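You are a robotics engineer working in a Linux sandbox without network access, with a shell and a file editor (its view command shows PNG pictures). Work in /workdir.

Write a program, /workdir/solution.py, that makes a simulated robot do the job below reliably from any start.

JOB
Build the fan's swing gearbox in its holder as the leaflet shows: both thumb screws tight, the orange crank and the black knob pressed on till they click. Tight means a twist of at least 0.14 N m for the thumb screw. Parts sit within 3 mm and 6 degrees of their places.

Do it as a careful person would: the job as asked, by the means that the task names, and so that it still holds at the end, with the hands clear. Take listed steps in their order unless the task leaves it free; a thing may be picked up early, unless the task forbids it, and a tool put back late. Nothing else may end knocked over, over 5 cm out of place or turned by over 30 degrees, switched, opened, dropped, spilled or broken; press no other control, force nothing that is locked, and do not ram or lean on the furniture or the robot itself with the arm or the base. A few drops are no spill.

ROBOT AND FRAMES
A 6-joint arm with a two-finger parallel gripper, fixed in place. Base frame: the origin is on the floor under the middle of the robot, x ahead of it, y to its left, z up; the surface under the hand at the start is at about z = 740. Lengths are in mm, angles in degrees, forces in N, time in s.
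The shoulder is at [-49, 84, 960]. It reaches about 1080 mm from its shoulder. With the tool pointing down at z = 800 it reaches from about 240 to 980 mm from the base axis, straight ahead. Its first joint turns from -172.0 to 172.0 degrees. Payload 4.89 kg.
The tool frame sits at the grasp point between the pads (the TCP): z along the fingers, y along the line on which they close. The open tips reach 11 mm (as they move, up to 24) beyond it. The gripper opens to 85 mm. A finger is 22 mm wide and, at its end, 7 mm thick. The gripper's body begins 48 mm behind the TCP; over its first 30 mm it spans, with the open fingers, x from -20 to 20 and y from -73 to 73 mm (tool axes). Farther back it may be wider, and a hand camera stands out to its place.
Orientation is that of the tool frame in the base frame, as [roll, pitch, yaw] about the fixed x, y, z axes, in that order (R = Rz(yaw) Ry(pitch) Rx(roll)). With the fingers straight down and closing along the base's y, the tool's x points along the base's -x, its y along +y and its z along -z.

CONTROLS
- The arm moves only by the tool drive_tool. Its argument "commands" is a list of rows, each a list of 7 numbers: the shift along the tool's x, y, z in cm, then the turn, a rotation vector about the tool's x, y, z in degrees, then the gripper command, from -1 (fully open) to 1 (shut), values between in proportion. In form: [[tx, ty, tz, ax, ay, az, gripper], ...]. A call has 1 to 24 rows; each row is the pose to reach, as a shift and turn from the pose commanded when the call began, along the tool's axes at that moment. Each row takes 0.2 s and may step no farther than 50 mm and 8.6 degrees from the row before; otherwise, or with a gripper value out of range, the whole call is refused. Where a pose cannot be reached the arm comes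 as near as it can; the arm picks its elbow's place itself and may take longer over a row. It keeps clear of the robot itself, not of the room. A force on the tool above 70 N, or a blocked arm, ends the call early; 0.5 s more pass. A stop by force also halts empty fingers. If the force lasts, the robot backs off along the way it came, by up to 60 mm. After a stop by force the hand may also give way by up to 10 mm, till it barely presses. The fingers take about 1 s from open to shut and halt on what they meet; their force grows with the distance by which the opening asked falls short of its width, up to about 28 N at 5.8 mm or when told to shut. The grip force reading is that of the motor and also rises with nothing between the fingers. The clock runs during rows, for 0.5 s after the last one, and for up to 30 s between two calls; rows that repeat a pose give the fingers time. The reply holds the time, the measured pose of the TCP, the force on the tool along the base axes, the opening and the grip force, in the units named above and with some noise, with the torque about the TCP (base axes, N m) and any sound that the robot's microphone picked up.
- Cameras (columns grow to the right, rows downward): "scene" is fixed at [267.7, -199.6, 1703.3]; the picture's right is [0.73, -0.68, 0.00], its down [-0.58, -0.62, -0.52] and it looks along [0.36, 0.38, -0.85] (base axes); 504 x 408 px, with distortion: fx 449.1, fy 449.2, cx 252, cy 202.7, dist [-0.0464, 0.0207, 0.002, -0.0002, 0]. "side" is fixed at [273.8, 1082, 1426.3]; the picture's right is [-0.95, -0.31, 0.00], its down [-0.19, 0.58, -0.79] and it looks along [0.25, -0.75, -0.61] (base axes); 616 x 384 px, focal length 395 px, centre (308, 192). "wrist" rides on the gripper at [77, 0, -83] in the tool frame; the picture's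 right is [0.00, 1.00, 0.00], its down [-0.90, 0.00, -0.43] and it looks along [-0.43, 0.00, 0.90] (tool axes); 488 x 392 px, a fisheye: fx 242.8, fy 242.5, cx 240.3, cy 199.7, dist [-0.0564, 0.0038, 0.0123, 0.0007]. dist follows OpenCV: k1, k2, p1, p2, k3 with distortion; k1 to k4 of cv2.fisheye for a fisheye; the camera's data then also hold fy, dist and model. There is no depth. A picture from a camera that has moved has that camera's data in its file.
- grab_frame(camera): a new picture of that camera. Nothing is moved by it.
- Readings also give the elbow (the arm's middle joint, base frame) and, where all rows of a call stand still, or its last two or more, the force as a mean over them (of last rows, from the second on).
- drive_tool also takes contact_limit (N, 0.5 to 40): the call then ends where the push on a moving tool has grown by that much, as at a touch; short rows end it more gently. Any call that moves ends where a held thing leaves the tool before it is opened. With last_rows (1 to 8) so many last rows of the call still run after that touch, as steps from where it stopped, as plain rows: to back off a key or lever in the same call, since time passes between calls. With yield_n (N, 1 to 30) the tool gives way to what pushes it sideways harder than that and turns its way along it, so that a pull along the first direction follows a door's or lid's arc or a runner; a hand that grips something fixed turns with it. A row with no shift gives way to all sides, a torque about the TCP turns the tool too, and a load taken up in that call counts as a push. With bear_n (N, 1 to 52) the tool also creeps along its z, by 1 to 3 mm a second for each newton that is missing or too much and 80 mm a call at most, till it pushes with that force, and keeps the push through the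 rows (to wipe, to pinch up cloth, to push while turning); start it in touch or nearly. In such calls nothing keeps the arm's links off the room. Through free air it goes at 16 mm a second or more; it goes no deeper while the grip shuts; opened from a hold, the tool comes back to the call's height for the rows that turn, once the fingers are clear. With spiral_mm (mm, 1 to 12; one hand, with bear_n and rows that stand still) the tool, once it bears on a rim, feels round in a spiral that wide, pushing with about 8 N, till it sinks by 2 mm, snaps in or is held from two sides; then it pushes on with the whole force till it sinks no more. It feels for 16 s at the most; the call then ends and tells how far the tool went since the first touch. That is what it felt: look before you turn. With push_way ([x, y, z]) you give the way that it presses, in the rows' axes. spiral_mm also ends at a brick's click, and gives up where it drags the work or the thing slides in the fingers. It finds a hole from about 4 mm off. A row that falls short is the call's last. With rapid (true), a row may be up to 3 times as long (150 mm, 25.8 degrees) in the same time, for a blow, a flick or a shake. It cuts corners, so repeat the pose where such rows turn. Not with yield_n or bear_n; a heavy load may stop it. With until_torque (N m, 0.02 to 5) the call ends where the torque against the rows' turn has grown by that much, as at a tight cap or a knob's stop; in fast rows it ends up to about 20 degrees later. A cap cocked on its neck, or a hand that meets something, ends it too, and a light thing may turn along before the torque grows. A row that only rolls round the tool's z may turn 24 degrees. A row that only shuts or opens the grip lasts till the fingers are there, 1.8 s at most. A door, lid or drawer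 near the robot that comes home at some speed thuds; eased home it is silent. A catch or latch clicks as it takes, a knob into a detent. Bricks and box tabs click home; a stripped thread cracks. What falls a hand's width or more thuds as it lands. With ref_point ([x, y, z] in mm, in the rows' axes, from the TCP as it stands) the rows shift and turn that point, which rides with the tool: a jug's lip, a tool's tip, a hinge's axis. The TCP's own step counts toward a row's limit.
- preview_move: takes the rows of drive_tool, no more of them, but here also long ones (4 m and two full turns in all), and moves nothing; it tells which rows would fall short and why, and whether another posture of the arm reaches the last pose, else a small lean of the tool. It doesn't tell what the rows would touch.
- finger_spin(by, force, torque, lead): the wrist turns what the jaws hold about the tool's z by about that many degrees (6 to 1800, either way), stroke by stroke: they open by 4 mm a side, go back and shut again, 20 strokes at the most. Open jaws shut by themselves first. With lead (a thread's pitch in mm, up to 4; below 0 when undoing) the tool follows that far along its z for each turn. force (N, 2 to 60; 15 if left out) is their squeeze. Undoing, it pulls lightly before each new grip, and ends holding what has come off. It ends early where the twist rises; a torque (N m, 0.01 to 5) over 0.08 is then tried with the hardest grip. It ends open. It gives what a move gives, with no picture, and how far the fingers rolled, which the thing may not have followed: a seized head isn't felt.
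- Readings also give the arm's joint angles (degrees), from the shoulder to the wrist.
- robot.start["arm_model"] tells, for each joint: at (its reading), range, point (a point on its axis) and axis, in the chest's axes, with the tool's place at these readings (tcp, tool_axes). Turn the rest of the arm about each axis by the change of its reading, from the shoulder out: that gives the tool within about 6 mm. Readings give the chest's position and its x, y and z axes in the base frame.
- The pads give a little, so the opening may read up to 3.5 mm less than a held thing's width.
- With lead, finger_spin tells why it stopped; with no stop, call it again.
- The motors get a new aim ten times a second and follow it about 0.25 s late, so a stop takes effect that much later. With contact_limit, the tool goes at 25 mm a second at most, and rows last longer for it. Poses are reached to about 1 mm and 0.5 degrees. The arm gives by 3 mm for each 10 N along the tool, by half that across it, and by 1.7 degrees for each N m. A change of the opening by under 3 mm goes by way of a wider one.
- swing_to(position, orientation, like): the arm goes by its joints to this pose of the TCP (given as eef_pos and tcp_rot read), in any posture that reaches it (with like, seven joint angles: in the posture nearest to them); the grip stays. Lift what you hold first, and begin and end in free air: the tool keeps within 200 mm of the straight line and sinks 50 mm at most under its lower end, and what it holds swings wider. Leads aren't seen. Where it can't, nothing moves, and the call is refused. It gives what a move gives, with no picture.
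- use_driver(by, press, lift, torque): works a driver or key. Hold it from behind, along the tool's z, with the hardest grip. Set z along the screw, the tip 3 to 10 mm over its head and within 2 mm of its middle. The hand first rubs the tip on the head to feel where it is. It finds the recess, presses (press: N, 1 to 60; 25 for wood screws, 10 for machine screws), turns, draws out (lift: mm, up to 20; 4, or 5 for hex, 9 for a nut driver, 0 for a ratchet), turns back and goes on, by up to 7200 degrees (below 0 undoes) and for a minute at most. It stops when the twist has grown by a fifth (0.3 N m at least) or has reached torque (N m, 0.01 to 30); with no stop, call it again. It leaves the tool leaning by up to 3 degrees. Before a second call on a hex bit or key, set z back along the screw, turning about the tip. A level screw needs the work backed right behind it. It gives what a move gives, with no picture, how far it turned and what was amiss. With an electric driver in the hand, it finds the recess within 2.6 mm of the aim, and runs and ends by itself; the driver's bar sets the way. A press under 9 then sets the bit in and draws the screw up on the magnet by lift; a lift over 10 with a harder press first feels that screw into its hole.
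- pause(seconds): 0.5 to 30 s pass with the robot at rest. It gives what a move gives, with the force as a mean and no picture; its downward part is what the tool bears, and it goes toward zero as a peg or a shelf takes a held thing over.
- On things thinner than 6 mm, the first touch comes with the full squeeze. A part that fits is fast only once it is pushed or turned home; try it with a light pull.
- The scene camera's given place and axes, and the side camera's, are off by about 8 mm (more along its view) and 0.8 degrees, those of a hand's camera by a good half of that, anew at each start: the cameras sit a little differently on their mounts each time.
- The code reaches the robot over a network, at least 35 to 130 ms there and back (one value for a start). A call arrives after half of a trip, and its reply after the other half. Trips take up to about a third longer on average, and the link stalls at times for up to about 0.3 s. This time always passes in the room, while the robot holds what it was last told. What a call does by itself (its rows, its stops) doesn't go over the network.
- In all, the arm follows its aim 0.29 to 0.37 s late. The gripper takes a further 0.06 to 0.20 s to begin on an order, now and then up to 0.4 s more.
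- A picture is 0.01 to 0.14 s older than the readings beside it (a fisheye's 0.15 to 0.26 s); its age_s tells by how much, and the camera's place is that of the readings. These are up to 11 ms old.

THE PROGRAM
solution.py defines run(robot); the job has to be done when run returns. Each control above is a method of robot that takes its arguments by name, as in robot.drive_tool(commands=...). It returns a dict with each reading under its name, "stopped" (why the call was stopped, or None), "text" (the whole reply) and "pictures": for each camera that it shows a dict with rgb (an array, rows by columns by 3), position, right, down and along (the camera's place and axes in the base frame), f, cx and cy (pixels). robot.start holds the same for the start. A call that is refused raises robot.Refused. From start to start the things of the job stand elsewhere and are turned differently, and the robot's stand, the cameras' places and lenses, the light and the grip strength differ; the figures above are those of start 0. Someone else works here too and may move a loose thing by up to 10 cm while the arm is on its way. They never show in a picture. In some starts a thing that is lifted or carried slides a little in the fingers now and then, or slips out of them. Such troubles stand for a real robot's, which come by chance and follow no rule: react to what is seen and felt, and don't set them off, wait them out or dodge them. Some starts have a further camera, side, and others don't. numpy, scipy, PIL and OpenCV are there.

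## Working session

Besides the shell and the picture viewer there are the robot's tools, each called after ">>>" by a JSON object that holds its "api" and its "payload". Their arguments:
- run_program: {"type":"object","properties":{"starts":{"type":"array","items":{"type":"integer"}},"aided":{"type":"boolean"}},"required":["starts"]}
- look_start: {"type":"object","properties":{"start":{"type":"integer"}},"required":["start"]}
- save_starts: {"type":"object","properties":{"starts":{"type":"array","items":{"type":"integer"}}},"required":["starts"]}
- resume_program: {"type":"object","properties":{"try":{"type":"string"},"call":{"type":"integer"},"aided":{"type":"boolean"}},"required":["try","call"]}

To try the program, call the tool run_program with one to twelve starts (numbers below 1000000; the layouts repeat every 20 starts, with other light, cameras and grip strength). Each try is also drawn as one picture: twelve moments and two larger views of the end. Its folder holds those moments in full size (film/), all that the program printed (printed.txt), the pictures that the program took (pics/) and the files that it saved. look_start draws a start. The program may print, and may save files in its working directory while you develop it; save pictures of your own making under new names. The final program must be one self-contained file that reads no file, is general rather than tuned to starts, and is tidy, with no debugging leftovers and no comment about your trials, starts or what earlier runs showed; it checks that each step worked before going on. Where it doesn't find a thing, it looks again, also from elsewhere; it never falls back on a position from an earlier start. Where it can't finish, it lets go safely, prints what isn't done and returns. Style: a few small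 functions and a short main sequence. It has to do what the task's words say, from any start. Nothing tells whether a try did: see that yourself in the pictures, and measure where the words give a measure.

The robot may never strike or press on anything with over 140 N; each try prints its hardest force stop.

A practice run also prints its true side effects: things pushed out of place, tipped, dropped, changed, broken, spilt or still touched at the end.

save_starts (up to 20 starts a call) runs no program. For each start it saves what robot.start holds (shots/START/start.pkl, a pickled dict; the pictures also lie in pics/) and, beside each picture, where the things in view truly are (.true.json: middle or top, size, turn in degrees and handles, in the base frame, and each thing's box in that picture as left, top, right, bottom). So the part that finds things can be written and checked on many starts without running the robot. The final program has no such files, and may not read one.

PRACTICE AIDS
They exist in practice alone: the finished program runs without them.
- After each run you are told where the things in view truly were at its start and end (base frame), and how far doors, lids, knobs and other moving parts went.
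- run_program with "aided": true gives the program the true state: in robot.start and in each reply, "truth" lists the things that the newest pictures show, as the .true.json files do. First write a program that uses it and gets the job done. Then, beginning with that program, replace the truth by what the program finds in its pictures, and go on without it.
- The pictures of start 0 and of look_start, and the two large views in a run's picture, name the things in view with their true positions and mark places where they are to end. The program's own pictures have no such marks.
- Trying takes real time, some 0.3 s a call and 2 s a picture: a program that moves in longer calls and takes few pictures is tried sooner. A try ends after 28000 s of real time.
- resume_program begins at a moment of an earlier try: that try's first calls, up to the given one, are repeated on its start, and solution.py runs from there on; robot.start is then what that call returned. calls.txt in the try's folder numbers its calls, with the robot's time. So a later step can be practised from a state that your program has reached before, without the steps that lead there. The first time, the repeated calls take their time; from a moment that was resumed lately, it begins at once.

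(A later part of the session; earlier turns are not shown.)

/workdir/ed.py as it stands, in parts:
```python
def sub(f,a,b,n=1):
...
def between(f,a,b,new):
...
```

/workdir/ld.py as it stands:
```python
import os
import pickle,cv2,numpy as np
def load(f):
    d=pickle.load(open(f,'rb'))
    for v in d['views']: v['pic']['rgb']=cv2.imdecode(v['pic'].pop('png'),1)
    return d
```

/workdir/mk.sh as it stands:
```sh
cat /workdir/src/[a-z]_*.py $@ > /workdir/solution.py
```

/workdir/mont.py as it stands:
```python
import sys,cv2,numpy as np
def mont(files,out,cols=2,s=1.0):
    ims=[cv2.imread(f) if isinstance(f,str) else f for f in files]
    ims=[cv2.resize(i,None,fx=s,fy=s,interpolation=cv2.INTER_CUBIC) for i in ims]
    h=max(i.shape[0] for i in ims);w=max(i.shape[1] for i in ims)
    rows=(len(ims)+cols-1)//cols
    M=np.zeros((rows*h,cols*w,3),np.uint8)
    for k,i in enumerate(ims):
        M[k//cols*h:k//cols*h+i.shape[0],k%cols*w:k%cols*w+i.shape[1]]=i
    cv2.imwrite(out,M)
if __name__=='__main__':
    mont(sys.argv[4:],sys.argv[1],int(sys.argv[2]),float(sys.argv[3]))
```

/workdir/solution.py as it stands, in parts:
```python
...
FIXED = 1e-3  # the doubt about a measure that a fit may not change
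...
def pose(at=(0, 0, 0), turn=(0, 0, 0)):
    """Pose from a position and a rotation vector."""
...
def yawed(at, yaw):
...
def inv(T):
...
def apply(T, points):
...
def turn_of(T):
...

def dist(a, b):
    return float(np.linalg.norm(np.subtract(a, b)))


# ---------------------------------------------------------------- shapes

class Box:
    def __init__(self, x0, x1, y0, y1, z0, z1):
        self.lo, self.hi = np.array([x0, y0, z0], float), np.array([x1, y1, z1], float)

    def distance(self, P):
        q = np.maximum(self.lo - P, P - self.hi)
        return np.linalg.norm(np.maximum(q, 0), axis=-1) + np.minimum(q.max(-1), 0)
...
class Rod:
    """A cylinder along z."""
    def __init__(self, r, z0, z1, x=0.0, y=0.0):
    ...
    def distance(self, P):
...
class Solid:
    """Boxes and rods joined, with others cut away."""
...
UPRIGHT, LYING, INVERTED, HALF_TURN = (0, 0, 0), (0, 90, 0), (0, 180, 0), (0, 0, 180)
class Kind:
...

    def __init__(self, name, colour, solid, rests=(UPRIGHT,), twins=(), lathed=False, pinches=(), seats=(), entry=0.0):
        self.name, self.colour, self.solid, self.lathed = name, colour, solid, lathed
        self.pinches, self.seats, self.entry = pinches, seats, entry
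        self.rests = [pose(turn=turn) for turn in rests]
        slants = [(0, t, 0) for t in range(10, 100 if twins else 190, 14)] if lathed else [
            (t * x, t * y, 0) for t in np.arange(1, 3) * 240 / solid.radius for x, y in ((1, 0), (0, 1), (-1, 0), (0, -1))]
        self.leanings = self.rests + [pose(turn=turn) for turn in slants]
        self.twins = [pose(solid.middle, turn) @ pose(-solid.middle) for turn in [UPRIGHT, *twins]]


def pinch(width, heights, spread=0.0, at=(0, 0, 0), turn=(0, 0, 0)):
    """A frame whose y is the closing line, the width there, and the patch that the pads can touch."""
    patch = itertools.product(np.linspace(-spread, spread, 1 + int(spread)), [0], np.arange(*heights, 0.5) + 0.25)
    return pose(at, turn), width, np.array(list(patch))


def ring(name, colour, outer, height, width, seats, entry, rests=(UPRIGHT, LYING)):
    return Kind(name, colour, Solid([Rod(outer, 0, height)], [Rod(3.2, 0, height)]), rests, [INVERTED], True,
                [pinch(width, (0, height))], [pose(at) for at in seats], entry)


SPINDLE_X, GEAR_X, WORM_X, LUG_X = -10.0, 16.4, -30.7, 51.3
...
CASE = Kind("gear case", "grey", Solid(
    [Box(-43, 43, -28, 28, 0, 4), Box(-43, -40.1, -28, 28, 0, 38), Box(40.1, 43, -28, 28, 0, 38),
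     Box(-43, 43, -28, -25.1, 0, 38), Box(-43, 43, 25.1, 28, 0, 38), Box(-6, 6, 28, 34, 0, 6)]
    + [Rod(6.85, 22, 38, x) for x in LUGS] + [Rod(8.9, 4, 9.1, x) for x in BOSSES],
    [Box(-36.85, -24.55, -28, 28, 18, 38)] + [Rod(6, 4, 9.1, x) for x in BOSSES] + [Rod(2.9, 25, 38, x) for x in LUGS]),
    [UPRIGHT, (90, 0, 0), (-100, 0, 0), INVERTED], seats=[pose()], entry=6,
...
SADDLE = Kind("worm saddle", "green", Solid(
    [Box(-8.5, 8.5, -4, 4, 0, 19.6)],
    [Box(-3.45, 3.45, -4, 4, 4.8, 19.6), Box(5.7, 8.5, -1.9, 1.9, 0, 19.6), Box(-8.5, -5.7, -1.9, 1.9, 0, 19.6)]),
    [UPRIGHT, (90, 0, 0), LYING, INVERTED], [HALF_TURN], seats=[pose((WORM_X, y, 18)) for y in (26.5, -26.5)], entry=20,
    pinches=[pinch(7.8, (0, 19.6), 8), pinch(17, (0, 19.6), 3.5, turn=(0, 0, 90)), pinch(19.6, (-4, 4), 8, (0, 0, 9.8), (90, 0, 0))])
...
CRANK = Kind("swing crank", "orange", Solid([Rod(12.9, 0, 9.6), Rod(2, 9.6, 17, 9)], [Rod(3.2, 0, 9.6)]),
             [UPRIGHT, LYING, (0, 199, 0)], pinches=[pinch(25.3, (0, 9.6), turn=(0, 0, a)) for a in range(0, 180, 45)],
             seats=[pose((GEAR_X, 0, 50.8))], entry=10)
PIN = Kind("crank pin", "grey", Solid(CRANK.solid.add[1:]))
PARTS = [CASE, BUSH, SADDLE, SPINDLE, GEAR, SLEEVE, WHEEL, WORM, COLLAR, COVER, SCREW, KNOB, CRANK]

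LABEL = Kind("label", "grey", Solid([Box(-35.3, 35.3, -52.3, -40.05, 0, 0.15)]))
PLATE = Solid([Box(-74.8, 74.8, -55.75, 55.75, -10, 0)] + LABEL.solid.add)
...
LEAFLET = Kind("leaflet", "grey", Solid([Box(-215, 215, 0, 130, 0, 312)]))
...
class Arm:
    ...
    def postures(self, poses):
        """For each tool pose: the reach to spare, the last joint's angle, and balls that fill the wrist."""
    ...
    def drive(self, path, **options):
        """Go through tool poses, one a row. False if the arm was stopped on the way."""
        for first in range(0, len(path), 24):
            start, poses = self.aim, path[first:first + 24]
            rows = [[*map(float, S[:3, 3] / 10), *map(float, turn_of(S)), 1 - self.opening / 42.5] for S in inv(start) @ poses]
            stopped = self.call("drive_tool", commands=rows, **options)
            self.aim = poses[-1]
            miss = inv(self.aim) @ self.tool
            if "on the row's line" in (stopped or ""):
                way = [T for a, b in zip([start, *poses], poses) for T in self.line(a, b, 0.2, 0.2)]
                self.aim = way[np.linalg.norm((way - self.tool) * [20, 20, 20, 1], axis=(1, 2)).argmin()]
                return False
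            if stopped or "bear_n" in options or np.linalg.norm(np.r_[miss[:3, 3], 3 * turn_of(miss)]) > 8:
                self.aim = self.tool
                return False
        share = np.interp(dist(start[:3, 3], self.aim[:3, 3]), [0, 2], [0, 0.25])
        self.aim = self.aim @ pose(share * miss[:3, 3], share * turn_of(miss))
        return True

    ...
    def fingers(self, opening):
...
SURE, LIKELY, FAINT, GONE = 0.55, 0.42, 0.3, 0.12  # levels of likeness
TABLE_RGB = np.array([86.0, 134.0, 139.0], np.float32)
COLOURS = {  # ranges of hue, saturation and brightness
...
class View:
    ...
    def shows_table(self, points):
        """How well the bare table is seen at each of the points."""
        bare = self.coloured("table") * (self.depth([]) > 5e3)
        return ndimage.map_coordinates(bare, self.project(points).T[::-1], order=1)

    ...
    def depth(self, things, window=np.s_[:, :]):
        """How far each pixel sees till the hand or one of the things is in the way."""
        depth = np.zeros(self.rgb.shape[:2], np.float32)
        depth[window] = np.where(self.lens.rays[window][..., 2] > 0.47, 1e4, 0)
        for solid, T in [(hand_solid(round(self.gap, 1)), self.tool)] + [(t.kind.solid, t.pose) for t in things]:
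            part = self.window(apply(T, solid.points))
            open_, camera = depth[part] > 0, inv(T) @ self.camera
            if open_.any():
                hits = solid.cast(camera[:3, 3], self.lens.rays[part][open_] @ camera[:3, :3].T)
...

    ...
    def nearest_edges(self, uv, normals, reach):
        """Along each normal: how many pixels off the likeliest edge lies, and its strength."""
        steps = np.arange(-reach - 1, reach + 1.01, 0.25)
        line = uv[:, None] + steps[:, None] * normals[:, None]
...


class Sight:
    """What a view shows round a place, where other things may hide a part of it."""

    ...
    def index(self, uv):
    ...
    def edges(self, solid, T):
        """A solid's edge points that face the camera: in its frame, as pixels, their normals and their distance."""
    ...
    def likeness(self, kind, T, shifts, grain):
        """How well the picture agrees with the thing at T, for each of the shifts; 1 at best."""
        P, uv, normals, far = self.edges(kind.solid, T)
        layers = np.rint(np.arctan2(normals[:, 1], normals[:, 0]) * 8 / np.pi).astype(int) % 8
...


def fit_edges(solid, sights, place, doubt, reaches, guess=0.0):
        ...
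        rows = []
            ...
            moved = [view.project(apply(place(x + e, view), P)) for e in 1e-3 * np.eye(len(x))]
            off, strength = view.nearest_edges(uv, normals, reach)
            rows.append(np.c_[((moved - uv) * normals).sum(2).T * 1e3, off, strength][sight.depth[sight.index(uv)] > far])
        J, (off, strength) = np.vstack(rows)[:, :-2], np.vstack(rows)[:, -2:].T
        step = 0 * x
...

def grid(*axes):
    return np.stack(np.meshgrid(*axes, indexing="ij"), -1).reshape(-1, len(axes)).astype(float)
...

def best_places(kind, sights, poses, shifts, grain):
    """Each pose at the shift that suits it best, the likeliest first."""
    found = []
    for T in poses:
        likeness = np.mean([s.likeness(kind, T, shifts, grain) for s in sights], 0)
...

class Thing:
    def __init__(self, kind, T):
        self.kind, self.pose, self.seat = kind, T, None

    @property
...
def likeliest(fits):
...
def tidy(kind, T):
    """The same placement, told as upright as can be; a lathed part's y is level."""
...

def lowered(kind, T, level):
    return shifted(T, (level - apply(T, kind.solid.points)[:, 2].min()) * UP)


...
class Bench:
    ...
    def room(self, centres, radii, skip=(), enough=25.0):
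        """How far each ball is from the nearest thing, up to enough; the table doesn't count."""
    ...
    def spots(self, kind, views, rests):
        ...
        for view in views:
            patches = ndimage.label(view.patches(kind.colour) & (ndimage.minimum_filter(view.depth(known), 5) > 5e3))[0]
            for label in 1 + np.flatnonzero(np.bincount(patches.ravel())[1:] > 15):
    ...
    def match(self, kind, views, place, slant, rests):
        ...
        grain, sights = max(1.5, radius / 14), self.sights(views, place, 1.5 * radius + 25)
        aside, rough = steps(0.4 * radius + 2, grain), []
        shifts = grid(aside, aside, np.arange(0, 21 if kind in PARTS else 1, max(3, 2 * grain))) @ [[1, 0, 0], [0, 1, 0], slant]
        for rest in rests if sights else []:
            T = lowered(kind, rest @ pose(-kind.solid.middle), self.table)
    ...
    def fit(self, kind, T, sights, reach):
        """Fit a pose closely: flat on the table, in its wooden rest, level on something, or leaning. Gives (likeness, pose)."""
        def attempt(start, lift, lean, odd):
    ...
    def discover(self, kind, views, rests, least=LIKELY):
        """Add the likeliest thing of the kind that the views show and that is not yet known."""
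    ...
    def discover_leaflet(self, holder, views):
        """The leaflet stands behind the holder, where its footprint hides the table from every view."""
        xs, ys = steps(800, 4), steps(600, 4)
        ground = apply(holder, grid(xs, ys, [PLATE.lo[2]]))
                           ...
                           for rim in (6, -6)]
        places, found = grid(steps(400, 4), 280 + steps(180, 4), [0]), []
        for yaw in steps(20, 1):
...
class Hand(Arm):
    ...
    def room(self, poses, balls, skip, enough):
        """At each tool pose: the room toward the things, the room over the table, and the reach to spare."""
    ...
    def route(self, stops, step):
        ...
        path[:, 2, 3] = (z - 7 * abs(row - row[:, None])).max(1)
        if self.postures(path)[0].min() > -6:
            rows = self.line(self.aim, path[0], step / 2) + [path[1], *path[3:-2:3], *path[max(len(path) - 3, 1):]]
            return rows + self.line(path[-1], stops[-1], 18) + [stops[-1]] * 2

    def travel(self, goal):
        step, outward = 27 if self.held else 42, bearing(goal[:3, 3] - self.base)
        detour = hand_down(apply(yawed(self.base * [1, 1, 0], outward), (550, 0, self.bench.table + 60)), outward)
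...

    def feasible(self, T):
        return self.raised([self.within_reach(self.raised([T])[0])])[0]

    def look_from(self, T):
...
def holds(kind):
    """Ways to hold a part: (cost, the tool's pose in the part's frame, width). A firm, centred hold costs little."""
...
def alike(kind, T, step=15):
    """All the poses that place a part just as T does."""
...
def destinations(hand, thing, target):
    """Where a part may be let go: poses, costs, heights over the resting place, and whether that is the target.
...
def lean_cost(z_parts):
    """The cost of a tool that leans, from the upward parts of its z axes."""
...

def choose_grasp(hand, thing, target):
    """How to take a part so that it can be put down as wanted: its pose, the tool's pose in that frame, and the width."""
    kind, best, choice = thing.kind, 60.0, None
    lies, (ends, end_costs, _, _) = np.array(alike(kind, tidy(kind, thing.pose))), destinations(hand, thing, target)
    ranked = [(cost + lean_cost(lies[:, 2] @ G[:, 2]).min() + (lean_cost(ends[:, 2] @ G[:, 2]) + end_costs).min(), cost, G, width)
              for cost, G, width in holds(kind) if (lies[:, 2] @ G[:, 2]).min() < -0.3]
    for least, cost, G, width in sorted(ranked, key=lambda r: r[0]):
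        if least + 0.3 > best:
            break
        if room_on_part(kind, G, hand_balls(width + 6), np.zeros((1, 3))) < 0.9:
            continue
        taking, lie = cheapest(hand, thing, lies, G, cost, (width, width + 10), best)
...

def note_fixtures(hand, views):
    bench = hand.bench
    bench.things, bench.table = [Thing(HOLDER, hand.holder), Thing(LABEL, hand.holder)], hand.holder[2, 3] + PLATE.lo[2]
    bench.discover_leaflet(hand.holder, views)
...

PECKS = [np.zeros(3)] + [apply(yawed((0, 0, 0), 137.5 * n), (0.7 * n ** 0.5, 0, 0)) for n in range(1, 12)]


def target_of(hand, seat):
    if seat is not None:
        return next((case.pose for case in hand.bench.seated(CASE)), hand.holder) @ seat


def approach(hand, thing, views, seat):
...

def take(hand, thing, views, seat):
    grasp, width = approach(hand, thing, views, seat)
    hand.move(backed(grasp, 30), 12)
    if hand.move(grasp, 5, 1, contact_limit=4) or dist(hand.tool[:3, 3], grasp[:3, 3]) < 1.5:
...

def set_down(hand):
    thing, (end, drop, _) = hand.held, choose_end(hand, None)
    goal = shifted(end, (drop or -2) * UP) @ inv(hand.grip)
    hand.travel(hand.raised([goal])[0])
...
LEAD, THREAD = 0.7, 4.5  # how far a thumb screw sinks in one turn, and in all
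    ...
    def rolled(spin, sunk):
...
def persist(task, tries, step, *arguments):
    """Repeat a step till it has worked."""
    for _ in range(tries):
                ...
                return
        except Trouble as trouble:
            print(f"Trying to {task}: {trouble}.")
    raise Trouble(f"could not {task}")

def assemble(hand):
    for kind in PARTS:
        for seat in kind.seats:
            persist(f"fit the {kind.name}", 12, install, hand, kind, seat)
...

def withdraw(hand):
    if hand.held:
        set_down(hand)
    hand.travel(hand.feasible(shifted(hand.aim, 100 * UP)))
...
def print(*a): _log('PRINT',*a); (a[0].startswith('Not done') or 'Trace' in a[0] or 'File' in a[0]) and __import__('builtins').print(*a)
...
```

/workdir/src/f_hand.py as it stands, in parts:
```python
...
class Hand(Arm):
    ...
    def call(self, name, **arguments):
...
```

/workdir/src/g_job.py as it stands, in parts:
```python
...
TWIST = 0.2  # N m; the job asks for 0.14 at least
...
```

```bash
cd /workdir && cp -r src src_024 && sh mk.sh && python -m pyflakes solution.py 2>&1 | head; python - <<'E'
import ast,re,collections
s=open('solution.py').read(); t=ast.parse(s)
words=collections.Counter(re.findall(r'[A-Za-z_]\w*',s))
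for n in ast.walk(t):
    if isinstance(n,(ast.FunctionDef,ast.ClassDef)) and words[n.name]<2: print('unused',n.name)
    if isinstance(n,ast.Name) and isinstance(n.ctx,ast.Store) and words[n.id]<2: print('unused name',n.id)
    if isinstance(n,ast.Attribute) and isinstance(n.ctx,ast.Store) and words[n.attr]<2: print('unused attr',n.attr)
for f in ast.walk(t):
    if isinstance(f,ast.FunctionDef):
        used={n.id for n in ast.walk(f) if isinstance(n,ast.Name) and isinstance(n.ctx,ast.Load)}
        for a in f.args.args:
            if a.arg not in used and a.arg!='self': print('unused arg',f.name,a.arg)
        for n in ast.walk(f):
            if isinstance(n,ast.Name) and isinstance(n.ctx,ast.Store) and n.id not in used and n.id!='_': print('unused local',f.name,n.id)
L=[len(l) for l in s.splitlines()]
print(len(L),[sum(x>k for x in L) for k in (100,110,120,130)],max(L))
fs=sorted(((f.end_lineno-f.lineno+1,f.name) for f in ast.walk(t) if isinstance(f,ast.FunctionDef)),reverse=True); print(len(fs),fs[:8])
E
awk 'length>120{print FILENAME":"FNR": "$0}' src/*.py; cat ed.py; grep -l "no click" runs/*/printed.txt runs/*/log.txt | head
```

```text
python3.13: No module named pyflakes
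unused run
unused arg flanks eye
unused local likeness P
unused arg place view
1397 [159, 96, 34, 3] 136
148 [(23, 'lower'), (21, 'put'), (21, 'cheapest'), (20, 'spots'), (20, 'run_down'), (19, 'choose_grasp'), (18, 'survey'), (18, 'fit_edges')]
src/b_parts.py:23:             (t * x, t * y, 0) for t in np.arange(1, 3) * 240 / solid.radius for x, y in ((1, 0), (0, 1), (-1, 0), (0, -1))]
src/b_parts.py:54:     pinches=[pinch(7.8, (0, 19.6), 8), pinch(17, (0, 19.6), 3.5, turn=(0, 0, 90)), pinch(19.6, (-4, 4), 8, (0, 0, 9.8), (90, 0, 0))])
src/b_parts.py:55: SPINDLE = Kind("clutch spindle", "grey", Solid([Rod(3, 1, 61), Rod(2, 0, 1), Rod(7.8, 10.6, 17)]), [UPRIGHT, (0, 96, 0)],
src/b_parts.py:57: GEAR = Kind("large gear", "grey", Solid([Rod(3, 1, 54), Rod(2, 0, 1), Rod(19.5, 11.2, 16)]), [UPRIGHT, (0, 33, 0), (0, 113, 0)],
src/b_parts.py:61: WORM = Kind("worm shaft", "grey", Solid([Rod(2, 0, 74), Rod(3, 1.5, 72.5), Rod(4.5, 15, 59)]), [LYING], [INVERTED], True,
src/b_parts.py:94:     Kind("cradle", "wood", Solid([Box(-23.7, 23.7, -46.8, 46.8, 0, 5)] + [Box(-9, 9, y - 3, y + 3, 5, 17.6) for y in (-29, 29)],
src/c_arm.py:106:             rows = [[*map(float, S[:3, 3] / 10), *map(float, turn_of(S)), 1 - self.opening / 42.5] for S in inv(start) @ poses]
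src/d_vision.py:112:         profile = np.stack([cv2.remap(smooth, np.float32(uv + k * normals), None, cv2.INTER_LINEAR) for k in steps(3, 1)], 2)
src/d_vision.py:162:             slopes = np.array([np.linalg.norm(right * np.cos(a) + down * np.sin(a), axis=2) for a in np.arange(8) * np.pi / 8])
src/d_vision.py:197:             rows.append(np.c_[((moved - uv) * normals).sum(2).T * 1e3, off, strength][sight.depth[sight.index(uv)] > far])
src/d_vision.py:237:     """Correct the camera's mount by where the holder seems to be in each view, then by its edges. Gives the holder's pose."""
src/e_bench.py:67:                 room[near] = np.minimum(room[near], thing.kind.solid.distance(apply(inv(thing.pose), P[near])) - radii[near])
src/e_bench.py:104:         shifts = grid(aside, aside, np.arange(0, 21 if kind in PARTS else 1, max(3, 2 * grain))) @ [[1, 0, 0], [0, 1, 0], slant]
src/e_bench.py:110:         starts = sum((found[:3] for found in rough[:1]), []) + sorted((found[0] for found in rough[1:]), key=lambda f: -f[0])[:5]
src/e_bench.py:117:         return np.interp(sunk, [1, 4], [0, 0.3]) + np.interp(-room, [1.2, 2.5], [0, 0.14]) + 0.11 * (room > 3 and not on_table)
src/e_bench.py:120:         """Fit a pose closely: flat on the table, in its wooden rest, level on something, or leaning. Gives (likeness, pose)."""
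src/e_bench.py:126:         fits, height = [attempt(flat, FIXED, FIXED, 0)], (apply(T, kind.solid.middle) - apply(flat, kind.solid.middle))[2]
src/e_bench.py:153:         rough = best_places(kind, sights, poses, grid(steps(reach, 1), steps(reach, 1), steps(2 * len(sights) - 2, 2)), 1.5)
src/e_bench.py:165:         outside, inside = [np.vstack([grid(steps(half, 20), [-rim], [0]), grid([-half - rim, half + rim], [15, 35, 55], [0])])
src/f_hand.py:30:         centres = np.hstack([balls[:, :3] @ poses[:, :3, :3].transpose(0, 2, 1) + poses[:, None, :3, 3], wrist[..., :3]])
src/f_hand.py:32:         return self.bench.room(centres, radii, [skip], enough).min(1), (centres[..., 2] - radii).min(1) - self.bench.table, spare
src/f_hand.py:49:         """Rows that lead up, over everything on the way through the stops, and down to the last; None if out of reach."""
src/f_hand.py:96:     for (frame, width, patch), flip, pitch in itertools.product(kind.pinches, (0, 180)[:2 - kind.lathed], range(0, 360, 15)):
src/f_hand.py:113:     return [T @ twin @ yawed((0, 0, 0), spin) for twin in kind.twins for spin in range(0, 360 if kind.lathed else 1, step)]
src/f_hand.py:134:         places += [(yawed(spot, yaw) @ S, cost, False) for S in alike(kind, T)[::12 if kind.lathed else 1] for yaw in range(0, 360, 30)]
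src/f_hand.py:176:     """How to take a part so that it can be put down as wanted: its pose, the tool's pose in that frame, and the width."""
src/f_hand.py:179:     ranked = [(cost + lean_cost(lies[:, 2] @ G[:, 2]).min() + (lean_cost(ends[:, 2] @ G[:, 2]) + end_costs).min(), cost, G, width)
src/g_job.py:8: FAR_OUT = [(-470, 150, 190), (-470, -80, 190)] + [(x, -280, 190) for x in (-360, -120, 120, 360)] + [(470, -80, 190), (470, 150, 190)]
src/g_job.py:50:              for turn, lean, height in ((0, 0, 150), (-130, 0, 90), (-80, 25, 85), (0, 25, 85), (80, 25, 85), (120, 0, 90))]
src/g_job.py:81:         better = bench.discover(kind, views, kind.rests if likeness > LIKELY else kind.leanings, max(likeness + 0.05, LIKELY))
src/g_job.py:93:         sights = [Sight(view, case.middle, CASE.solid.radius + 8, others + [Thing(hand.held.kind, view.tool @ hand.grip)])
src/g_job.py:258:     least = GONE if thing.kind.colour == CASE.colour or thing.kind is SADDLE else FAINT  # these hardly stand out from the case
src/g_job.py:301:         free = hand.drive([rolled(spin, sunk + (spin + 150) / 360 * LEAD) for spin in range(-135, 151, 15)], until_torque=0.08)
src/g_job.py:315:         tight.append("rose to the torque" in (hand.call("finger_spin", by=200, force=60, torque=TWIST, lead=LEAD) or ""))
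def sub(f,a,b,n=1):
    f=f if '.' in f else __import__('glob').glob(f'/workdir/src/{f}_*.py')[0]
    s=open(f).read(); assert s.count(a)>=1,(f,a); s=s.replace(a,b) if n==0 else s.replace(a,b,n); open(f,'w').write(s)
def between(f,a,b,new):
    f=f if '.' in f else __import__('glob').glob(f'/workdir/src/{f}_*.py')[0]
    s=open(f).read(); i=s.index(a); j=s.index(b,i) if b else len(s); open(f,'w').write(s[:i]+new+s[j:])
```

```bash
cd /workdir && for r in 024_start65 024_start67 024_start71; do sed -n '/== pull knob/,$p' runs/$r/log.txt | grep -E "==|drive_|lower" | cut -c1-200; done; grep -h "finger" runs/024_start6[357]/log.txt | grep ">" | cut -c1-220 | head -14
```

```text
[542 1216s]  == pull knob
[559 1246s]      > drive_ at [-10.22  -0.25  58.1 ] err [-0.   0.2 -0.4] tilt 0/0 F [-0.3, -1.1, -0.6] gap 18.7 snap  row 11: touch
[559 1248s]   lower v159 True drop 0.0 
[563 1253s]  == swing crank
[580 1288s]      > drive_ at [16.43  0.24 50.5 ] err [0.4 0.5 0.3] tilt 0/0 yaw -45/-45 F [1.0, -0.6, 0.7] gap 25.0 snap  row 12: touch
[580 1291s]   lower v166 True drop 0.0 
[507 1168s]  == pull knob
[524 1194s]      > drive_ at [-9.98  0.55 58.2 ] err [-0.2  0.1 -0.8] tilt 0/0 F [-0.3, -0.3, -0.3] gap 18.8 snap  row 11: touch
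[524 1197s]   lower v153 True drop 0.0 
[528 1202s]  == swing crank
[546 1237s]      > drive_ at [16.37 -0.18 50.4 ] err [ 0.4 -0.2 -0.4] tilt 0/0 yaw -90/-90 F [-0.2, -0.3, 0.2] gap 24.8 snap  row 12: touch
[546 1240s]   lower v160 True drop 0.0 
[527 1185s]  == pull knob
[544 1212s]      > drive_ at [-10.13  -0.08  58.1 ] err [-0.3 -0.4 -0.5] tilt 0/0 F [0.3, -0.5, -0.5] gap 18.3 snap  row 11: touch
[544 1215s]   lower v156 True drop 0.0 
[548 1220s]  == swing crank
[562 1249s]  == swing crank
[583 1304s]      > drive_ at [16.86 -0.06 50.4 ] err [ 0.4 -0.5  0. ] tilt 0/0 yaw -90/-91 F [0.4, 0.0, 0.1] gap 25.1 snap  row 12: touch
[583 1306s]   lower v169 True drop 0.0 
[500 1060s]    > finger  F [-0.4, 0.3, -0.1] gap 33.3  9.0 the twist at the wrist rose to the torque asked for
[501 1074s]    > finger  F [0.6, 0.2, 0.5] gap 31.7  1.0 the twist at the wrist rose to the torque asked for
[539 1185s]    > finger  F [-0.7, -0.3, -0.1] gap 31.8  26.0 the twist at the wrist rose to the torque asked for
[540 1200s]    > finger  F [-0.3, 0.3, 0.1] gap 31.8  1.0 the twist at the wrist rose to the torque asked for
[500 1060s]    > finger  F [-0.1, 0.8, 1.1] gap 33.1  9.0 the twist at the wrist rose to the torque asked for
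[501 1074s]    > finger  F [-0.3, -1.0, 0.7] gap 31.8  1.0 the twist at the wrist rose to the torque asked for
[539 1187s]    > finger  F [-0.4, -0.9, 0.2] gap 32.3  9.0 the twist at the wrist rose to the torque asked for
[540 1201s]    > finger  F [0.4, -0.3, 0.2] gap 32.3  1.0 the twist at the wrist rose to the torque asked for
[465 1008s]    > finger  F [0.7, 0.4, -0.3] gap 32.6  9.0 the twist at the wrist rose to the torque asked for
[466 1022s]    > finger  F [1.0, 0.3, 0.0] gap 32.6  6.0 the twist at the wrist rose to the torque asked for
[504 1136s]    > finger  F [-0.3, 0.8, 0.2] gap 33.2  30.0 the twist at the wrist rose to the torque asked for
[505 1152s]    > finger  F [1.4, -0.6, 0.6] gap 32.3  1.0 the twist at the wrist rose to the torque asked for
```

```bash
cd /workdir && cat > e2.py <<'E'
from ed import sub, between
# ---- b
between('b','    def __init__(self, name, colour, solid','def pinch(','''    def __init__(self, name, colour, solid, rests=(UPRIGHT,), twins=(), lathed=False, pinches=(), seats=(), entry=0.0):
        self.name, self.colour, self.solid, self.lathed = name, colour, solid, lathed
        self.pinches, self.seats, self.entry = pinches, seats, entry
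        self.rests = [pose(turn=turn) for turn in rests]
        self.twins = [pose(solid.middle, turn) @ pose(-solid.middle) for turn in [UPRIGHT, *twins]]
        if lathed:
            slants = [(0, tilt, 0) for tilt in range(10, 100 if twins else 190, 14)]
        else:
            tilts, sides = np.array([240, 480]) / solid.radius, ((1, 0), (0, 1), (-1, 0), (0, -1))
            slants = [(tilt * x, tilt * y, 0) for tilt in tilts for x, y in sides]
        self.leanings = self.rests + [pose(turn=turn) for turn in slants]


''')
sub('b','''    pinches=[pinch(7.8, (0, 19.6), 8), pinch(17, (0, 19.6), 3.5, turn=(0, 0, 90)), pinch(19.6, (-4, 4), 8, (0, 0, 9.8), (90, 0, 0))])''',
'''    pinches=[pinch(7.8, (0, 19.6), 8), pinch(17, (0, 19.6), 3.5, turn=(0, 0, 90)),
             pinch(19.6, (-4, 4), 8, (0, 0, 9.8), (90, 0, 0))])''')
sub('b''',''' Rod(7.8, 10.6, 17)]), [UPRIGHT, (0, 96, 0)],
               lathed=True, pinches=[pinch(6, (20, 60))], seats=''',''' Rod(7.8, 10.6, 17)]),
               [UPRIGHT, (0, 96, 0)], lathed=True, pinches=[pinch(6, (20, 60))],
               seats=''')
sub('b',''' Rod(19.5, 11.2, 16)]), [UPRIGHT, (0, 33, 0), (0, 113, 0)],
            lathed=True, pinches=[pinch(6, (18, 53))], seats=''',''' Rod(19.5, 11.2, 16)]),
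            [UPRIGHT, (0, 33, 0), (0, 113, 0)], lathed=True, pinches=[pinch(6, (18, 53))],
            seats=''')
sub('b',''' Rod(4.5, 15, 59)]), [LYING], [INVERTED], True,
            [pinch(74, (-2.5, 2.5), 2, (0, 0, 37), (90, 0, 0)), pinch(10, (25, 49))],
            [pose((WORM_X, 37, 25.8), (90, 0, 0))], 15)''',''' Rod(4.5, 15, 59)]),
            [LYING], [INVERTED], lathed=True, seats=[pose((WORM_X, 37, 25.8), (90, 0, 0))], entry=15,
            pinches=[pinch(74, (-2.5, 2.5), 2, (0, 0, 37), (90, 0, 0)), pinch(10, (25, 49))])''')
sub('b','''Solid([Box(-23.7, 23.7, -46.8, 46.8, 0, 5)] + [Box(-9''','''Solid([Box(-23.7, 23.7, -46.8, 46.8, 0, 5)]
                                 + [Box(-9''')
sub('b','''def ring(name, colour, outer, height, width, seats, entry, rests=(UPRIGHT, LYING)):
''','''def ring(name, colour, outer, height, width, seats, entry, rests=(UPRIGHT, LYING)):
    """A part that goes on a shaft either way up."""
''')
sub('b','KNOB, CRANK]\n','KNOB, CRANK]  # in their order\n')
# ---- c
sub('c','''            rows = [[*map(float, S[:3, 3] / 10), *map(float, turn_of(S)), 1 - self.opening / 42.5] for S in inv(start) @ poses]''',
'''            rows = [np.r_[S[:3, 3] / 10, turn_of(S), 1 - self.opening / 42.5].tolist() for S in inv(start) @ poses]''')
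sub('c','''if stopped or "bear_n" in options or np''','''if stopped or np''')
# ---- d
sub('d','''        profile = np.stack([cv2.remap(smooth, np.float32(uv + k * normals), None, cv2.INTER_LINEAR) for k in steps(3, 1)], 2)
        slope = np.linalg.norm(np.diff(profile, axis=2), axis=3)''','''        profile = [cv2.remap(smooth, np.float32(uv + k * normals), None, cv2.INTER_LINEAR) for k in steps(3, 1)]
        slope = np.linalg.norm(np.diff(np.stack(profile, 2), axis=2), axis=3)''')
between('d','        steps = np.arange(-reach - 1','class Sight','''        offsets = np.arange(-reach - 1, reach + 1.01, 0.25)
        line = uv[:, None] + offsets[:, None] * normals[:, None]
        aside = (normals[:, ::-1] * [1, -1])[:, None]
        profile = sum(cv2.remap(self.rgb, np.float32(line + k * aside), None, cv2.INTER_CUBIC) for k in (-1, 0, 1))
        slope = np.linalg.norm(ndimage.gaussian_filter1d(profile, 2, axis=1, order=1, mode="nearest"), axis=2) * 4 / 3
        before, here, after, offsets = slope[:, :-2], slope[:, 1:-1], slope[:, 2:], offsets[1:-1]
        peaks = (here >= before) & (here > after) & (abs(offsets) <= reach)
        merit = peaks * np.sqrt(here) * np.exp(-(offsets / reach) ** 2)
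        best = np.arange(len(uv)), merit.argmax(1)
        shift = (before - after)[best] / np.minimum((before - 2 * here + after)[best], -1e-6) / 8
        return (offsets[best[1]] + shift) * peaks[best], here[best] * peaks[best]


''')
sub('d','''            slopes = np.array([np.linalg.norm(right * np.cos(a) + down * np.sin(a), axis=2) for a in np.arange(8) * np.pi / 8])''',
'''            slopes = np.linalg.norm([right * np.cos(a) + down * np.sin(a) for a in np.arange(8) * np.pi / 8], axis=3)''')
sub('d','''        P, uv, normals, far = self.edges(kind.solid, T)''','''        _, uv, normals, far = self.edges(kind.solid, T)''')
sub('d','''            off, strength = view.nearest_edges(uv, normals, reach)
            rows.append(np.c_[((moved - uv) * normals).sum(2).T * 1e3, off, strength][sight.depth[sight.index(uv)] > far])''',
'''            off, strength = view.nearest_edges(uv, normals, reach)
            shown = sight.depth[sight.index(uv)] > far
            rows.append(np.c_[((moved - uv) * normals).sum(2).T * 1e3, off, strength][shown])''')
sub('d','''"""Correct the camera's mount by where the holder seems to be in each view, then by its edges. Gives the holder's pose."""''',
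'''"""Correct the camera's mount till all views agree on where the holder is. Gives the holder's pose."""''')
between('d','def grid(*axes)','def best_places','')
sub('a','''def dist(a, b):
    return float(np.linalg.norm(np.subtract(a, b)))
''','''def dist(a, b):
    return float(np.linalg.norm(np.subtract(a, b)))


def steps(reach, step):
    """Even steps to both sides of zero."""
    return np.arange(-int(reach / step), int(reach / step) + 1) * step


def grid(*axes):
    return np.stack(np.meshgrid(*axes, indexing="ij"), -1).reshape(-1, len(axes)).astype(float)
''')
# ---- e
sub('e','''                room[near] = np.minimum(room[near], thing.kind.solid.distance(apply(inv(thing.pose), P[near])) - radii[near])''',
'''                distance = thing.kind.solid.distance(apply(inv(thing.pose), P[near]))
                room[near] = np.minimum(room[near], distance - radii[near])''')
sub('e','''            patches = ndimage.label(view.patches(kind.colour) & (ndimage.minimum_filter(view.depth(known), 5) > 5e3))[0]''',
'''            unexplained = ndimage.minimum_filter(view.depth(known), 5) >= FAR
            patches = ndimage.label(view.patches(kind.colour) & unexplained)[0]''')
sub('d','(self.depth([]) > 5e3)','(self.depth([]) >= FAR)')
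sub('d','> 0.47, 1e4, 0)','> 0.47, FAR, 0)')
sub('d','TABLE_RGB = np','FAR = 1e4  # the depth of a pixel that no known thing hides\nTABLE_RGB = np')
sub('e','''        aside, rough = steps(0.4 * radius + 2, grain), []
        shifts = grid(aside, aside, np.arange(0, 21 if kind in PARTS else 1, max(3, 2 * grain))) @ [[1, 0, 0], [0, 1, 0], slant]
''','''        aside, heights = steps(0.4 * radius + 2, grain), np.arange(0, 21 if kind in PARTS else 1, max(3, 2 * grain))
        shifts, rough = grid(aside, aside, heights) @ [[1, 0, 0], [0, 1, 0], slant], []
''')
sub('e','''        starts = sum((found[:3] for found in rough[:1]), []) + sorted((found[0] for found in rough[1:]), key=lambda f: -f[0])[:5]
        return likeliest(self.fit(kind, T, sights, 1.5 * grain) for likeness, T in starts if likeness > FAINT)''',
'''        usual = [guess for found in rough[:1] for guess in found[:3]]
        unusual = sorted((found[0] for found in rough[1:]), key=lambda f: -f[0])[:5]
        return likeliest(self.fit(kind, T, sights, 1.5 * grain) for likeness, T in usual + unusual if likeness > FAINT)''')
sub('e','''        return np.interp(sunk, [1, 4], [0, 0.3]) + np.interp(-room, [1.2, 2.5], [0, 0.14]) + 0.11 * (room > 3 and not on_table)''',
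'''        hanging = room > 3 and not on_table
        return np.interp(sunk, [1, 4], [0, 0.3]) + np.interp(-room, [1.2, 2.5], [0, 0.14]) + 0.11 * hanging''')
sub('e','''"""Fit a pose closely: flat on the table, in its wooden rest, level on something, or leaning. Gives (likeness, pose)."""''',
'''"""The best close fit, as (likeness, pose): on the table, in a wooden rest, level on something, or leaning."""''')
sub('e','''        fits, height = [attempt(flat, FIXED, FIXED, 0)], (apply(T, kind.solid.middle) - apply(flat, kind.solid.middle))[2]
''','''        height = (apply(T, kind.solid.middle) - apply(flat, kind.solid.middle))[2]
        fits = [attempt(flat, FIXED, FIXED, 0)]
''')
sub('e','''        rough = best_places(kind, sights, poses, grid(steps(reach, 1), steps(reach, 1), steps(2 * len(sights) - 2, 2)), 1.5)
''','''        shifts = grid(steps(reach, 1), steps(reach, 1), steps(2 * len(sights) - 2, 2))
        rough = best_places(kind, sights, poses, shifts, 1.5)
''')
between('e','        xs, ys = steps(800, 4)','        places, found = grid(steps(400','''        def border(rim):
            half = LEAFLET.solid.hi[0]
            return np.vstack([grid(steps(half, 20), [-rim], [0]), grid([-half - rim, half + rim], [15, 35, 55], [0])])

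        xs, ys, outside, inside = steps(800, 4), steps(600, 4), border(6), border(-6)
        ground = apply(holder, grid(xs, ys, [PLATE.lo[2]]))
        bare = np.max([view.shows_table(ground) for view in views], 0).reshape(len(xs), len(ys))
''')
sub('e','class Thing:\n','class Thing:\n    """A thing on the bench. Once it is fitted, seat is its pose in the case\'s frame."""\n\n')
sub('e','def lowered(kind, T, level):\n','def lowered(kind, T, level):\n    """The pose, with the part\'s lowest point at that level."""\n')
# ---- f
sub('f','''        centres = np.hstack([balls[:, :3] @ poses[:, :3, :3].transpose(0, 2, 1) + poses[:, None, :3, 3], wrist[..., :3]])
        radii = np.r_[balls[:, 3], wrist[0, :, 3]]
        return self.bench.room(centres, radii, [skip], enough).min(1), (centres[..., 2] - radii).min(1) - self.bench.table, spare''',
'''        placed = balls[:, :3] @ poses[:, :3, :3].transpose(0, 2, 1) + poses[:, None, :3, 3]
        centres, radii = np.hstack([placed, wrist[..., :3]]), np.r_[balls[:, 3], wrist[0, :, 3]]
        height = (centres[..., 2] - radii).min(1) - self.bench.table
        return self.bench.room(centres, radii, [skip], enough).min(1), height, spare''')
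sub('f','"""Rows that lead up, over everything on the way through the stops, and down to the last; None if out of reach."""',
'"""Rows that lead up, over everything through the stops, and down to the last; None if out of reach."""')
sub('f','''        if self.postures(path)[0].min() > -6:
            rows = self.line(self.aim, path[0], step / 2) + [path[1], *path[3:-2:3], *path[max(len(path) - 3, 1):]]
            return rows + self.line(path[-1], stops[-1], 18) + [stops[-1]] * 2

    def travel(self, goal):
''','''        if self.postures(path)[0].min() <= -6:
            return None
        rows = self.line(self.aim, path[0], step / 2) + [path[1], *path[3:-2:3], *path[max(len(path) - 3, 1):]]
        return rows + self.line(path[-1], stops[-1], 18) + [stops[-1]] * 2

    def travel(self, goal):
        """Go to a pose over the things, straight or else by way of the middle of the arm's reach."""
''')
sub('f','''    def feasible(self, T):
''','''    def feasible(self, T):
        """A pose near T that is in reach and clear of the things."""
''')
sub('f','''    found = []
    for (frame, width, patch), flip, pitch in itertools.product(kind.pinches, (0, 180)[:2 - kind.lathed], range(0, 360, 15)):''',
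'''    flips, found = [0] if kind.lathed else [0, 180], []
    for (frame, width, patch), flip, pitch in itertools.product(kind.pinches, flips, range(0, 360, 15)):''')
sub('f','''    return [T @ twin @ yawed((0, 0, 0), spin) for twin in kind.twins for spin in range(0, 360 if kind.lathed else 1, step)]''',
'''    spins = range(0, 360, step) if kind.lathed else [0]
    return [T @ twin @ yawed((0, 0, 0), spin) for twin in kind.twins for spin in spins]''')
sub('f','''        places += [(yawed(spot, yaw) @ S, cost, False) for S in alike(kind, T)[::12 if kind.lathed else 1] for yaw in range(0, 360, 30)]''',
'''        places += [(yawed(spot, yaw) @ S, cost, False) for S in alike(kind, T, 180) for yaw in range(0, 360, 30)]''')
between('f','def choose_grasp','    for least, cost, G, width in sorted','''def choose_grasp(hand, thing, target):
    """How to take a part so that it can be put down as wanted: its pose, the tool's pose on it, and the width."""
    def at_least(G):
        return lean_cost(lies[:, 2] @ G[:, 2]).min() + (lean_cost(ends[:, 2] @ G[:, 2]) + end_costs).min()

    kind, best, choice = thing.kind, 60.0, None
    lies = np.array(alike(kind, tidy(kind, thing.pose)))
    ends, end_costs, _, _ = destinations(hand, thing, target)
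    ranked = [(cost + at_least(G), cost, G, width) for cost, G, width in holds(kind)
              if (lies[:, 2] @ G[:, 2]).min() < -0.3]
''')
# ---- g
sub('g','''FAR_OUT = [(-470, 150, 190), (-470, -80, 190)] + [(x, -280, 190) for x in (-360, -120, 120, 360)] + [(470, -80, 190), (470, 150, 190)]''',
'''FAR_OUT = ([(-470, y, 190) for y in (150, -80)] + [(x, -280, 190) for x in (-360, -120, 120, 360)]
           + [(470, y, 190) for y in (-80, 150)])
# Looks at the holder itself: the hand's turn, its lean and its height.
ON_HOLDER = [(0, 0, 150), (-130, 0, 90), (-80, 25, 85), (0, 25, 85), (80, 25, 85), (120, 0, 90)]''')
sub('g','''in ((0, 0, 150), (-130, 0, 90), (-80, 25, 85), (0, 25, 85), (80, 25, 85), (120, 0, 90))]''','in ON_HOLDER]')
sub('g','''        better = bench.discover(kind, views, kind.rests if likeness > LIKELY else kind.leanings, max(likeness + 0.05, LIKELY))''',
'''        turns = kind.rests if likeness > LIKELY else kind.leanings
        better = bench.discover(kind, views, turns, max(likeness + 0.05, LIKELY))''')
sub('g','''        sights = [Sight(view, case.middle, CASE.solid.radius + 8, others + [Thing(hand.held.kind, view.tool @ hand.grip)])
                  for view in views]''','''        held = [Thing(hand.held.kind, view.tool @ hand.grip) for view in views]
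        sights = [Sight(view, case.middle, CASE.solid.radius + 8, others + [part]) for view, part in zip(views, held)]''')
sub('g','''    least = GONE if thing.kind.colour == CASE.colour or thing.kind is SADDLE else FAINT  # these hardly stand out from the case
''','''    blends_in = thing.kind.colour == CASE.colour or thing.kind is SADDLE
    least = GONE if blends_in else FAINT
''')
sub('g','''        free = hand.drive([rolled(spin, sunk + (spin + 150) / 360 * LEAD) for spin in range(-135, 151, 15)], until_torque=0.08)''',
'''        stroke = [rolled(spin, sunk + (spin + 150) / 360 * LEAD) for spin in range(-135, 151, 15)]
        free = hand.drive(stroke, until_torque=0.08)''')
sub('g','def note_fixtures(hand, views):\n','def note_fixtures(hand, views):\n    """Begin the map of the bench anew, with the table, the holder and the leaflet."""\n')
sub('g','''def target_of(hand, seat):
    if seat is not None:
        return next(''','''def target_of(hand, seat):
    """A seat's pose in the base frame."""
    if seat is None:
        return None
    return next(''')
sub('g','def take(hand, thing, views, seat):\n','def take(hand, thing, views, seat):\n    """Grip a part, and check by the opening that it is between the fingers."""\n')
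sub('g','def set_down(hand):\n','def set_down(hand):\n    """Lay the held part on a free spot of the table."""\n')
sub('g','def assemble(hand):\n','def assemble(hand):\n    """Fit the parts in the leaflet\'s order; the screws are tightened as soon as both stand in their holes."""\n')
sub('g','def withdraw(hand):\n','def withdraw(hand):\n    """Put down what is still held, and lift the hand clear."""\n')
sub('g','PECKS = [','# Where to try again round a seat, on a spiral.\nPECKS = [')
sub('g','''    """Repeat a step till it has worked."""''','''    """Repeat a step till it has worked. A fit that has nothing to go by counts as a failed try."""''')
sub('g','''        except Trouble as trouble:
            print(f"Trying to''','''        except (Trouble, ValueError, cv2.error) as trouble:
            print(f"Trying to''')
E
PYTHONPATH=. python e2.py && sh mk.sh && awk 'length>120{print FILENAME":"FNR": "$0}' src/*.py; python -c "import solution"; wc -l solution.py; cat t28.py; cat t24.py
```

```text
src/g_job.py:327:         tight.append("rose to the torque" in (hand.call("finger_spin", by=200, force=60, torque=TWIST, lead=LEAD) or ""))
1441 solution.py
# t28.py runs : redo the survey's discovery offline, and compare with the truth
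from lib import *
import sys,types
def go(name):
    d,V=run_of(name); S=[v for v in V if v.tag==('survey',)]; wide=S[-14:-6]; st=V[len(S)].state; t0=time.process_time()
    h=types.SimpleNamespace(bench=Bench(),holder=st['holder']); b=h.bench; note_fixtures(h,wide)
    for kind in RESTS + sorted(PARTS, key=lambda k: -np.prod(k.solid.hi - k.solid.lo)):
        for _ in kind.seats or [None]: b.discover(kind, wide, kind.rests[:1])
    for kind in PARTS:
        for _ in kind.seats[len(b.loose(kind)):]: b.discover(kind, wide, kind.rests)
    TR=[u for v in wide for u in v.truth]; o=f'{name} t{time.process_time()-t0:.0f} n{len(b.things)}'
    for k in PARTS:
        if len(b.loose(k))<len(k.seats): o+=f' MISSING {k.name}'
        for t in b.loose(k):
            u=min([u for u in TR if u['name']==k.name],key=lambda u:dist(u['centre'],t.middle)); e=dist(u['centre'],t.middle)
            if e>4: o+=f' {k.name}:{e:.0f}'
    W=[w for w in V if w.tag[:2]==('clutch collar','locate')][-2:]
    if W:
        b=state_bench(W[-1].state); o+=' collar %.2f'%b.follow(b.loose(COLLAR)[0],W,5) if b.loose(COLLAR) else ''
        for w in V:
            if w.tag==('clutch collar','is_seated'):
                h.bench=state_bench(w.state); o+=' seated '+' '.join('%.2f'%seen_in_place(h,h.bench.seated(COLLAR)[0],w,l) for l in (0,4.5,7,10))
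    return o
import multiprocessing as mp
print('\n'.join(mp.Pool(2).map(go,[f[5:] for a in sys.argv[1:] for f in sorted(glob.glob(f'runs/{a}*'))],1)))
# t24.py run kindEnding [view] : plan a grasp offline from the state at a view
from t16 import *
d,V=run_of(sys.argv[1]); v=V[int(sys.argv[3]) if len(sys.argv)>3 else -1]; s=int(sys.argv[1].split('start')[1])
r=Rb(); r.start=pickle.load(open(f'shots/{s%20}/start.pkl','rb')); h=Hand(r); h.bench=state_bench(v.state); h.holder=v.state['holder']; h.base=h.base-r.start['chest position']+v.reading['chest position']
k=next(k for k in PARTS if k.name.endswith(sys.argv[2]))
for th in h.bench.loose(k): print(th.middle,report(h,th,target_of(h,k.seats[len(h.bench.seated(k))])))
if len(sys.argv)>4:
    lies=np.array(alike(k,tidy(k,th.pose))); rows=[]
    for cost,G,w in holds(k):
        T=lies@G; spare,spin,_=h.postures(T); room,height,_=h.room(T,hand_balls(w+10),th,12.)
        for i in range(len(T)):
            lean=angle(T[i,:3,2],-UP)
            if lean<72 and height[i]>.7: rows.append((round(spare[i]),w,round(lean),round(spin[i]),round(room[i],1),round(height[i],1),round(cost,1),round(h.postures(backed(T[i:i+1],60))[0][0])))
    for w in {r[1] for r in rows}:
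        for l in sorted({r[2] for r in rows}):
            c=[r for r in rows if r[1]==w and r[2]==l]
            if c: print(*max(c))
    print(h.base,h.length,h.offset,h.wrist_length,h.hand_length)
```

```bash
cd /workdir && PYTHONPATH=. python - <<'E'
from ed import sub
sub('g','''        tight.append("rose to the torque" in (hand.call("finger_spin", by=200, force=60, torque=TWIST, lead=LEAD) or ""))''',
'''        stopped = hand.call("finger_spin", by=200, force=60, torque=TWIST, lead=LEAD)
        tight.append("rose to the torque" in stopped)''')
sub('c','return self.reading["stopped"]','return self.reading["stopped"] or ""')
sub('c','in (stopped or "")','in stopped')
sub('f','in (stopped or "")','in stopped')
sub('c','    def call(self, name, **arguments):\n','    def call(self, name, **arguments):\n        """Use one of the robot\'s controls. Gives why it stopped, if it did."""\n')
sub('f','    def call(self, name, **arguments):\n','    def call(self, name, **arguments):\n        """As the arm does, and check that a held part is still there."""\n')
E
sh mk.sh; cat lib.py t16.py | head -70
```

```text
from ld import *
from mont import mont
import glob,time
for f in sorted(glob.glob('/workdir/src/[a-z]_*.py')): exec(compile(open(f).read(),f,'exec'))
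np.set_printoptions(precision=2,suppress=True,linewidth=200)
def tool_of(r): return pose(r['eef_pos'],Rotation.from_euler('xyz',r['tcp_rot'],degrees=True).as_rotvec(degrees=True))
def views_of(d):
    v=d['views'][0]; lens=Lens(v['pic'],tool_of(v['reading'])); V=[]
    for v in d['views']:
        V.append(View(lens,v['pic'],v['reading']['eef_pos'],v['reading']['finger_gap'])); V[-1].tag=v['tag']; V[-1].truth=v['truth']
    return lens,V
def crop(view,solid,T,n=240,world=None,text=None,pad=16,dots=True):
    sg=Sight(view,apply(T,solid.middle),solid.radius+5,world or []); P,uv,nn,far=sg.edges(solid,T); uv=uv[sg.depth[sg.index(uv)]>far]; al=view.project(apply(T,solid.points)); lo,hi=al.min(0),al.max(0); s=n/(max(hi-lo)+pad); o=(lo+hi)/2-n/2/s
    im=cv2.warpAffine(np.clip(view.rgb[...,::-1],0,255).astype(np.uint8),np.array([[s,0,-o[0]*s],[0,s,-o[1]*s]]),(n,n),flags=cv2.INTER_CUBIC)
    for p in uv[:len(uv)*dots]: cv2.circle(im,tuple(np.round((p-o)*s).astype(int).tolist()),1,(255,0,255),-1)
    if text: cv2.putText(im,text,(2,12),0,.42,(255,255,255),1,cv2.LINE_AA)
    return im
KIND={k.name:k for k in PARTS}
def true_pose(t):
    k=KIND[t['name']]; T=yawed(t['centre'],t['yaw'])
    if k is WORM: T=T@pose(turn=(90,0,0))
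    elif t['tilt']>170: T=T@pose(turn=(0,180,0))
    return T@pose(-k.solid.middle-[0,0,.5*(k in(GEAR,SPINDLE))])
ALL={k.name:k for k in PARTS+RESTS+[HOLDER,LABEL,LEAFLET]}
def bench_of(f,lens=None):
    m,tb,th=pickle.load(open(f,'rb')); b=Bench(); b.table=tb
    if lens: lens.mount=m
    for n,T in th: b.add(ALL[n],T)
    return b
def state_bench(st):
    b=Bench(); b.table=st['table']
    for n,T,seat in st['things']: b.add(ALL[n],T).seat=seat
    return b
def run_of(name):
    d=load(f'/workdir/runs/{name}/data.pkl'); lens,V=views_of(d); lens.mount=d['state']['mount']
    for v,r in zip(V,d['views']): v.state=r['state']; v.reading=r['reading']; v.n=r['n']
    return d,V
from lib import *
import sys
class Rb: pass
def hand_of(s,run='014'):
    r=Rb(); r.start=pickle.load(open(f'shots/{s%20}/start.pkl','rb')); h=Hand(r); h.bench=bench_of(f'runs/{run}_start{s}/bench.pkl'); h.holder=h.bench.things[0].pose; return h
def report(h,th,target):
    t=time.time(); k=th.kind
    try: th.pose,G,w=choose_grasp(h,th,target); G=th.pose@G
    except Trouble as e: return f'{k.name} FAIL t{time.time()-t:.1f}'
    hold=inv(th.pose)@G; ends,c,dr,fin=destinations(h,th,target); cost,i=cheapest(h,th,ends,hold,c,(w,w+6),99)
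    if i is None: return f'{k.name} NO END'
    P=inv(h.holder)@ends[i]@hold
    room=h.room(np.array([ends[i]@hold]),hand_balls(w+6),th,12.)[0][0]
    return f"{k.name:15s} w{w} tip{apply(hold,(0,0,tip_depth(w))).round(1)} lean {angle(G[:3,2],-UP):.0f}/{angle(P[:3,2],-UP):.0f} head {bearing(-P[:3,0]):.0f} final {fin[i]} tilt {angle(tidy(k,ends[i])[:3,2],UP):.0f} drop {dr[i]} room {room:.1f} cost {cost:.1f} t{time.time()-t:.1f}"
def go(s):
    h=hand_of(s); o=[str(s)]
    for k in PARTS:
        for seat in k.seats:
            if not h.bench.loose(k): continue
            th=h.bench.loose(k)[0]; o.append(report(h,th,h.holder@seat)); th.pose=h.holder@seat; th.seat=seat
    return '\n'.join(o)
if __name__=='__main__':
    import multiprocessing as mp
    print('\n'.join(mp.Pool(2).map(go,[int(a) for a in sys.argv[1:]],1)))
```

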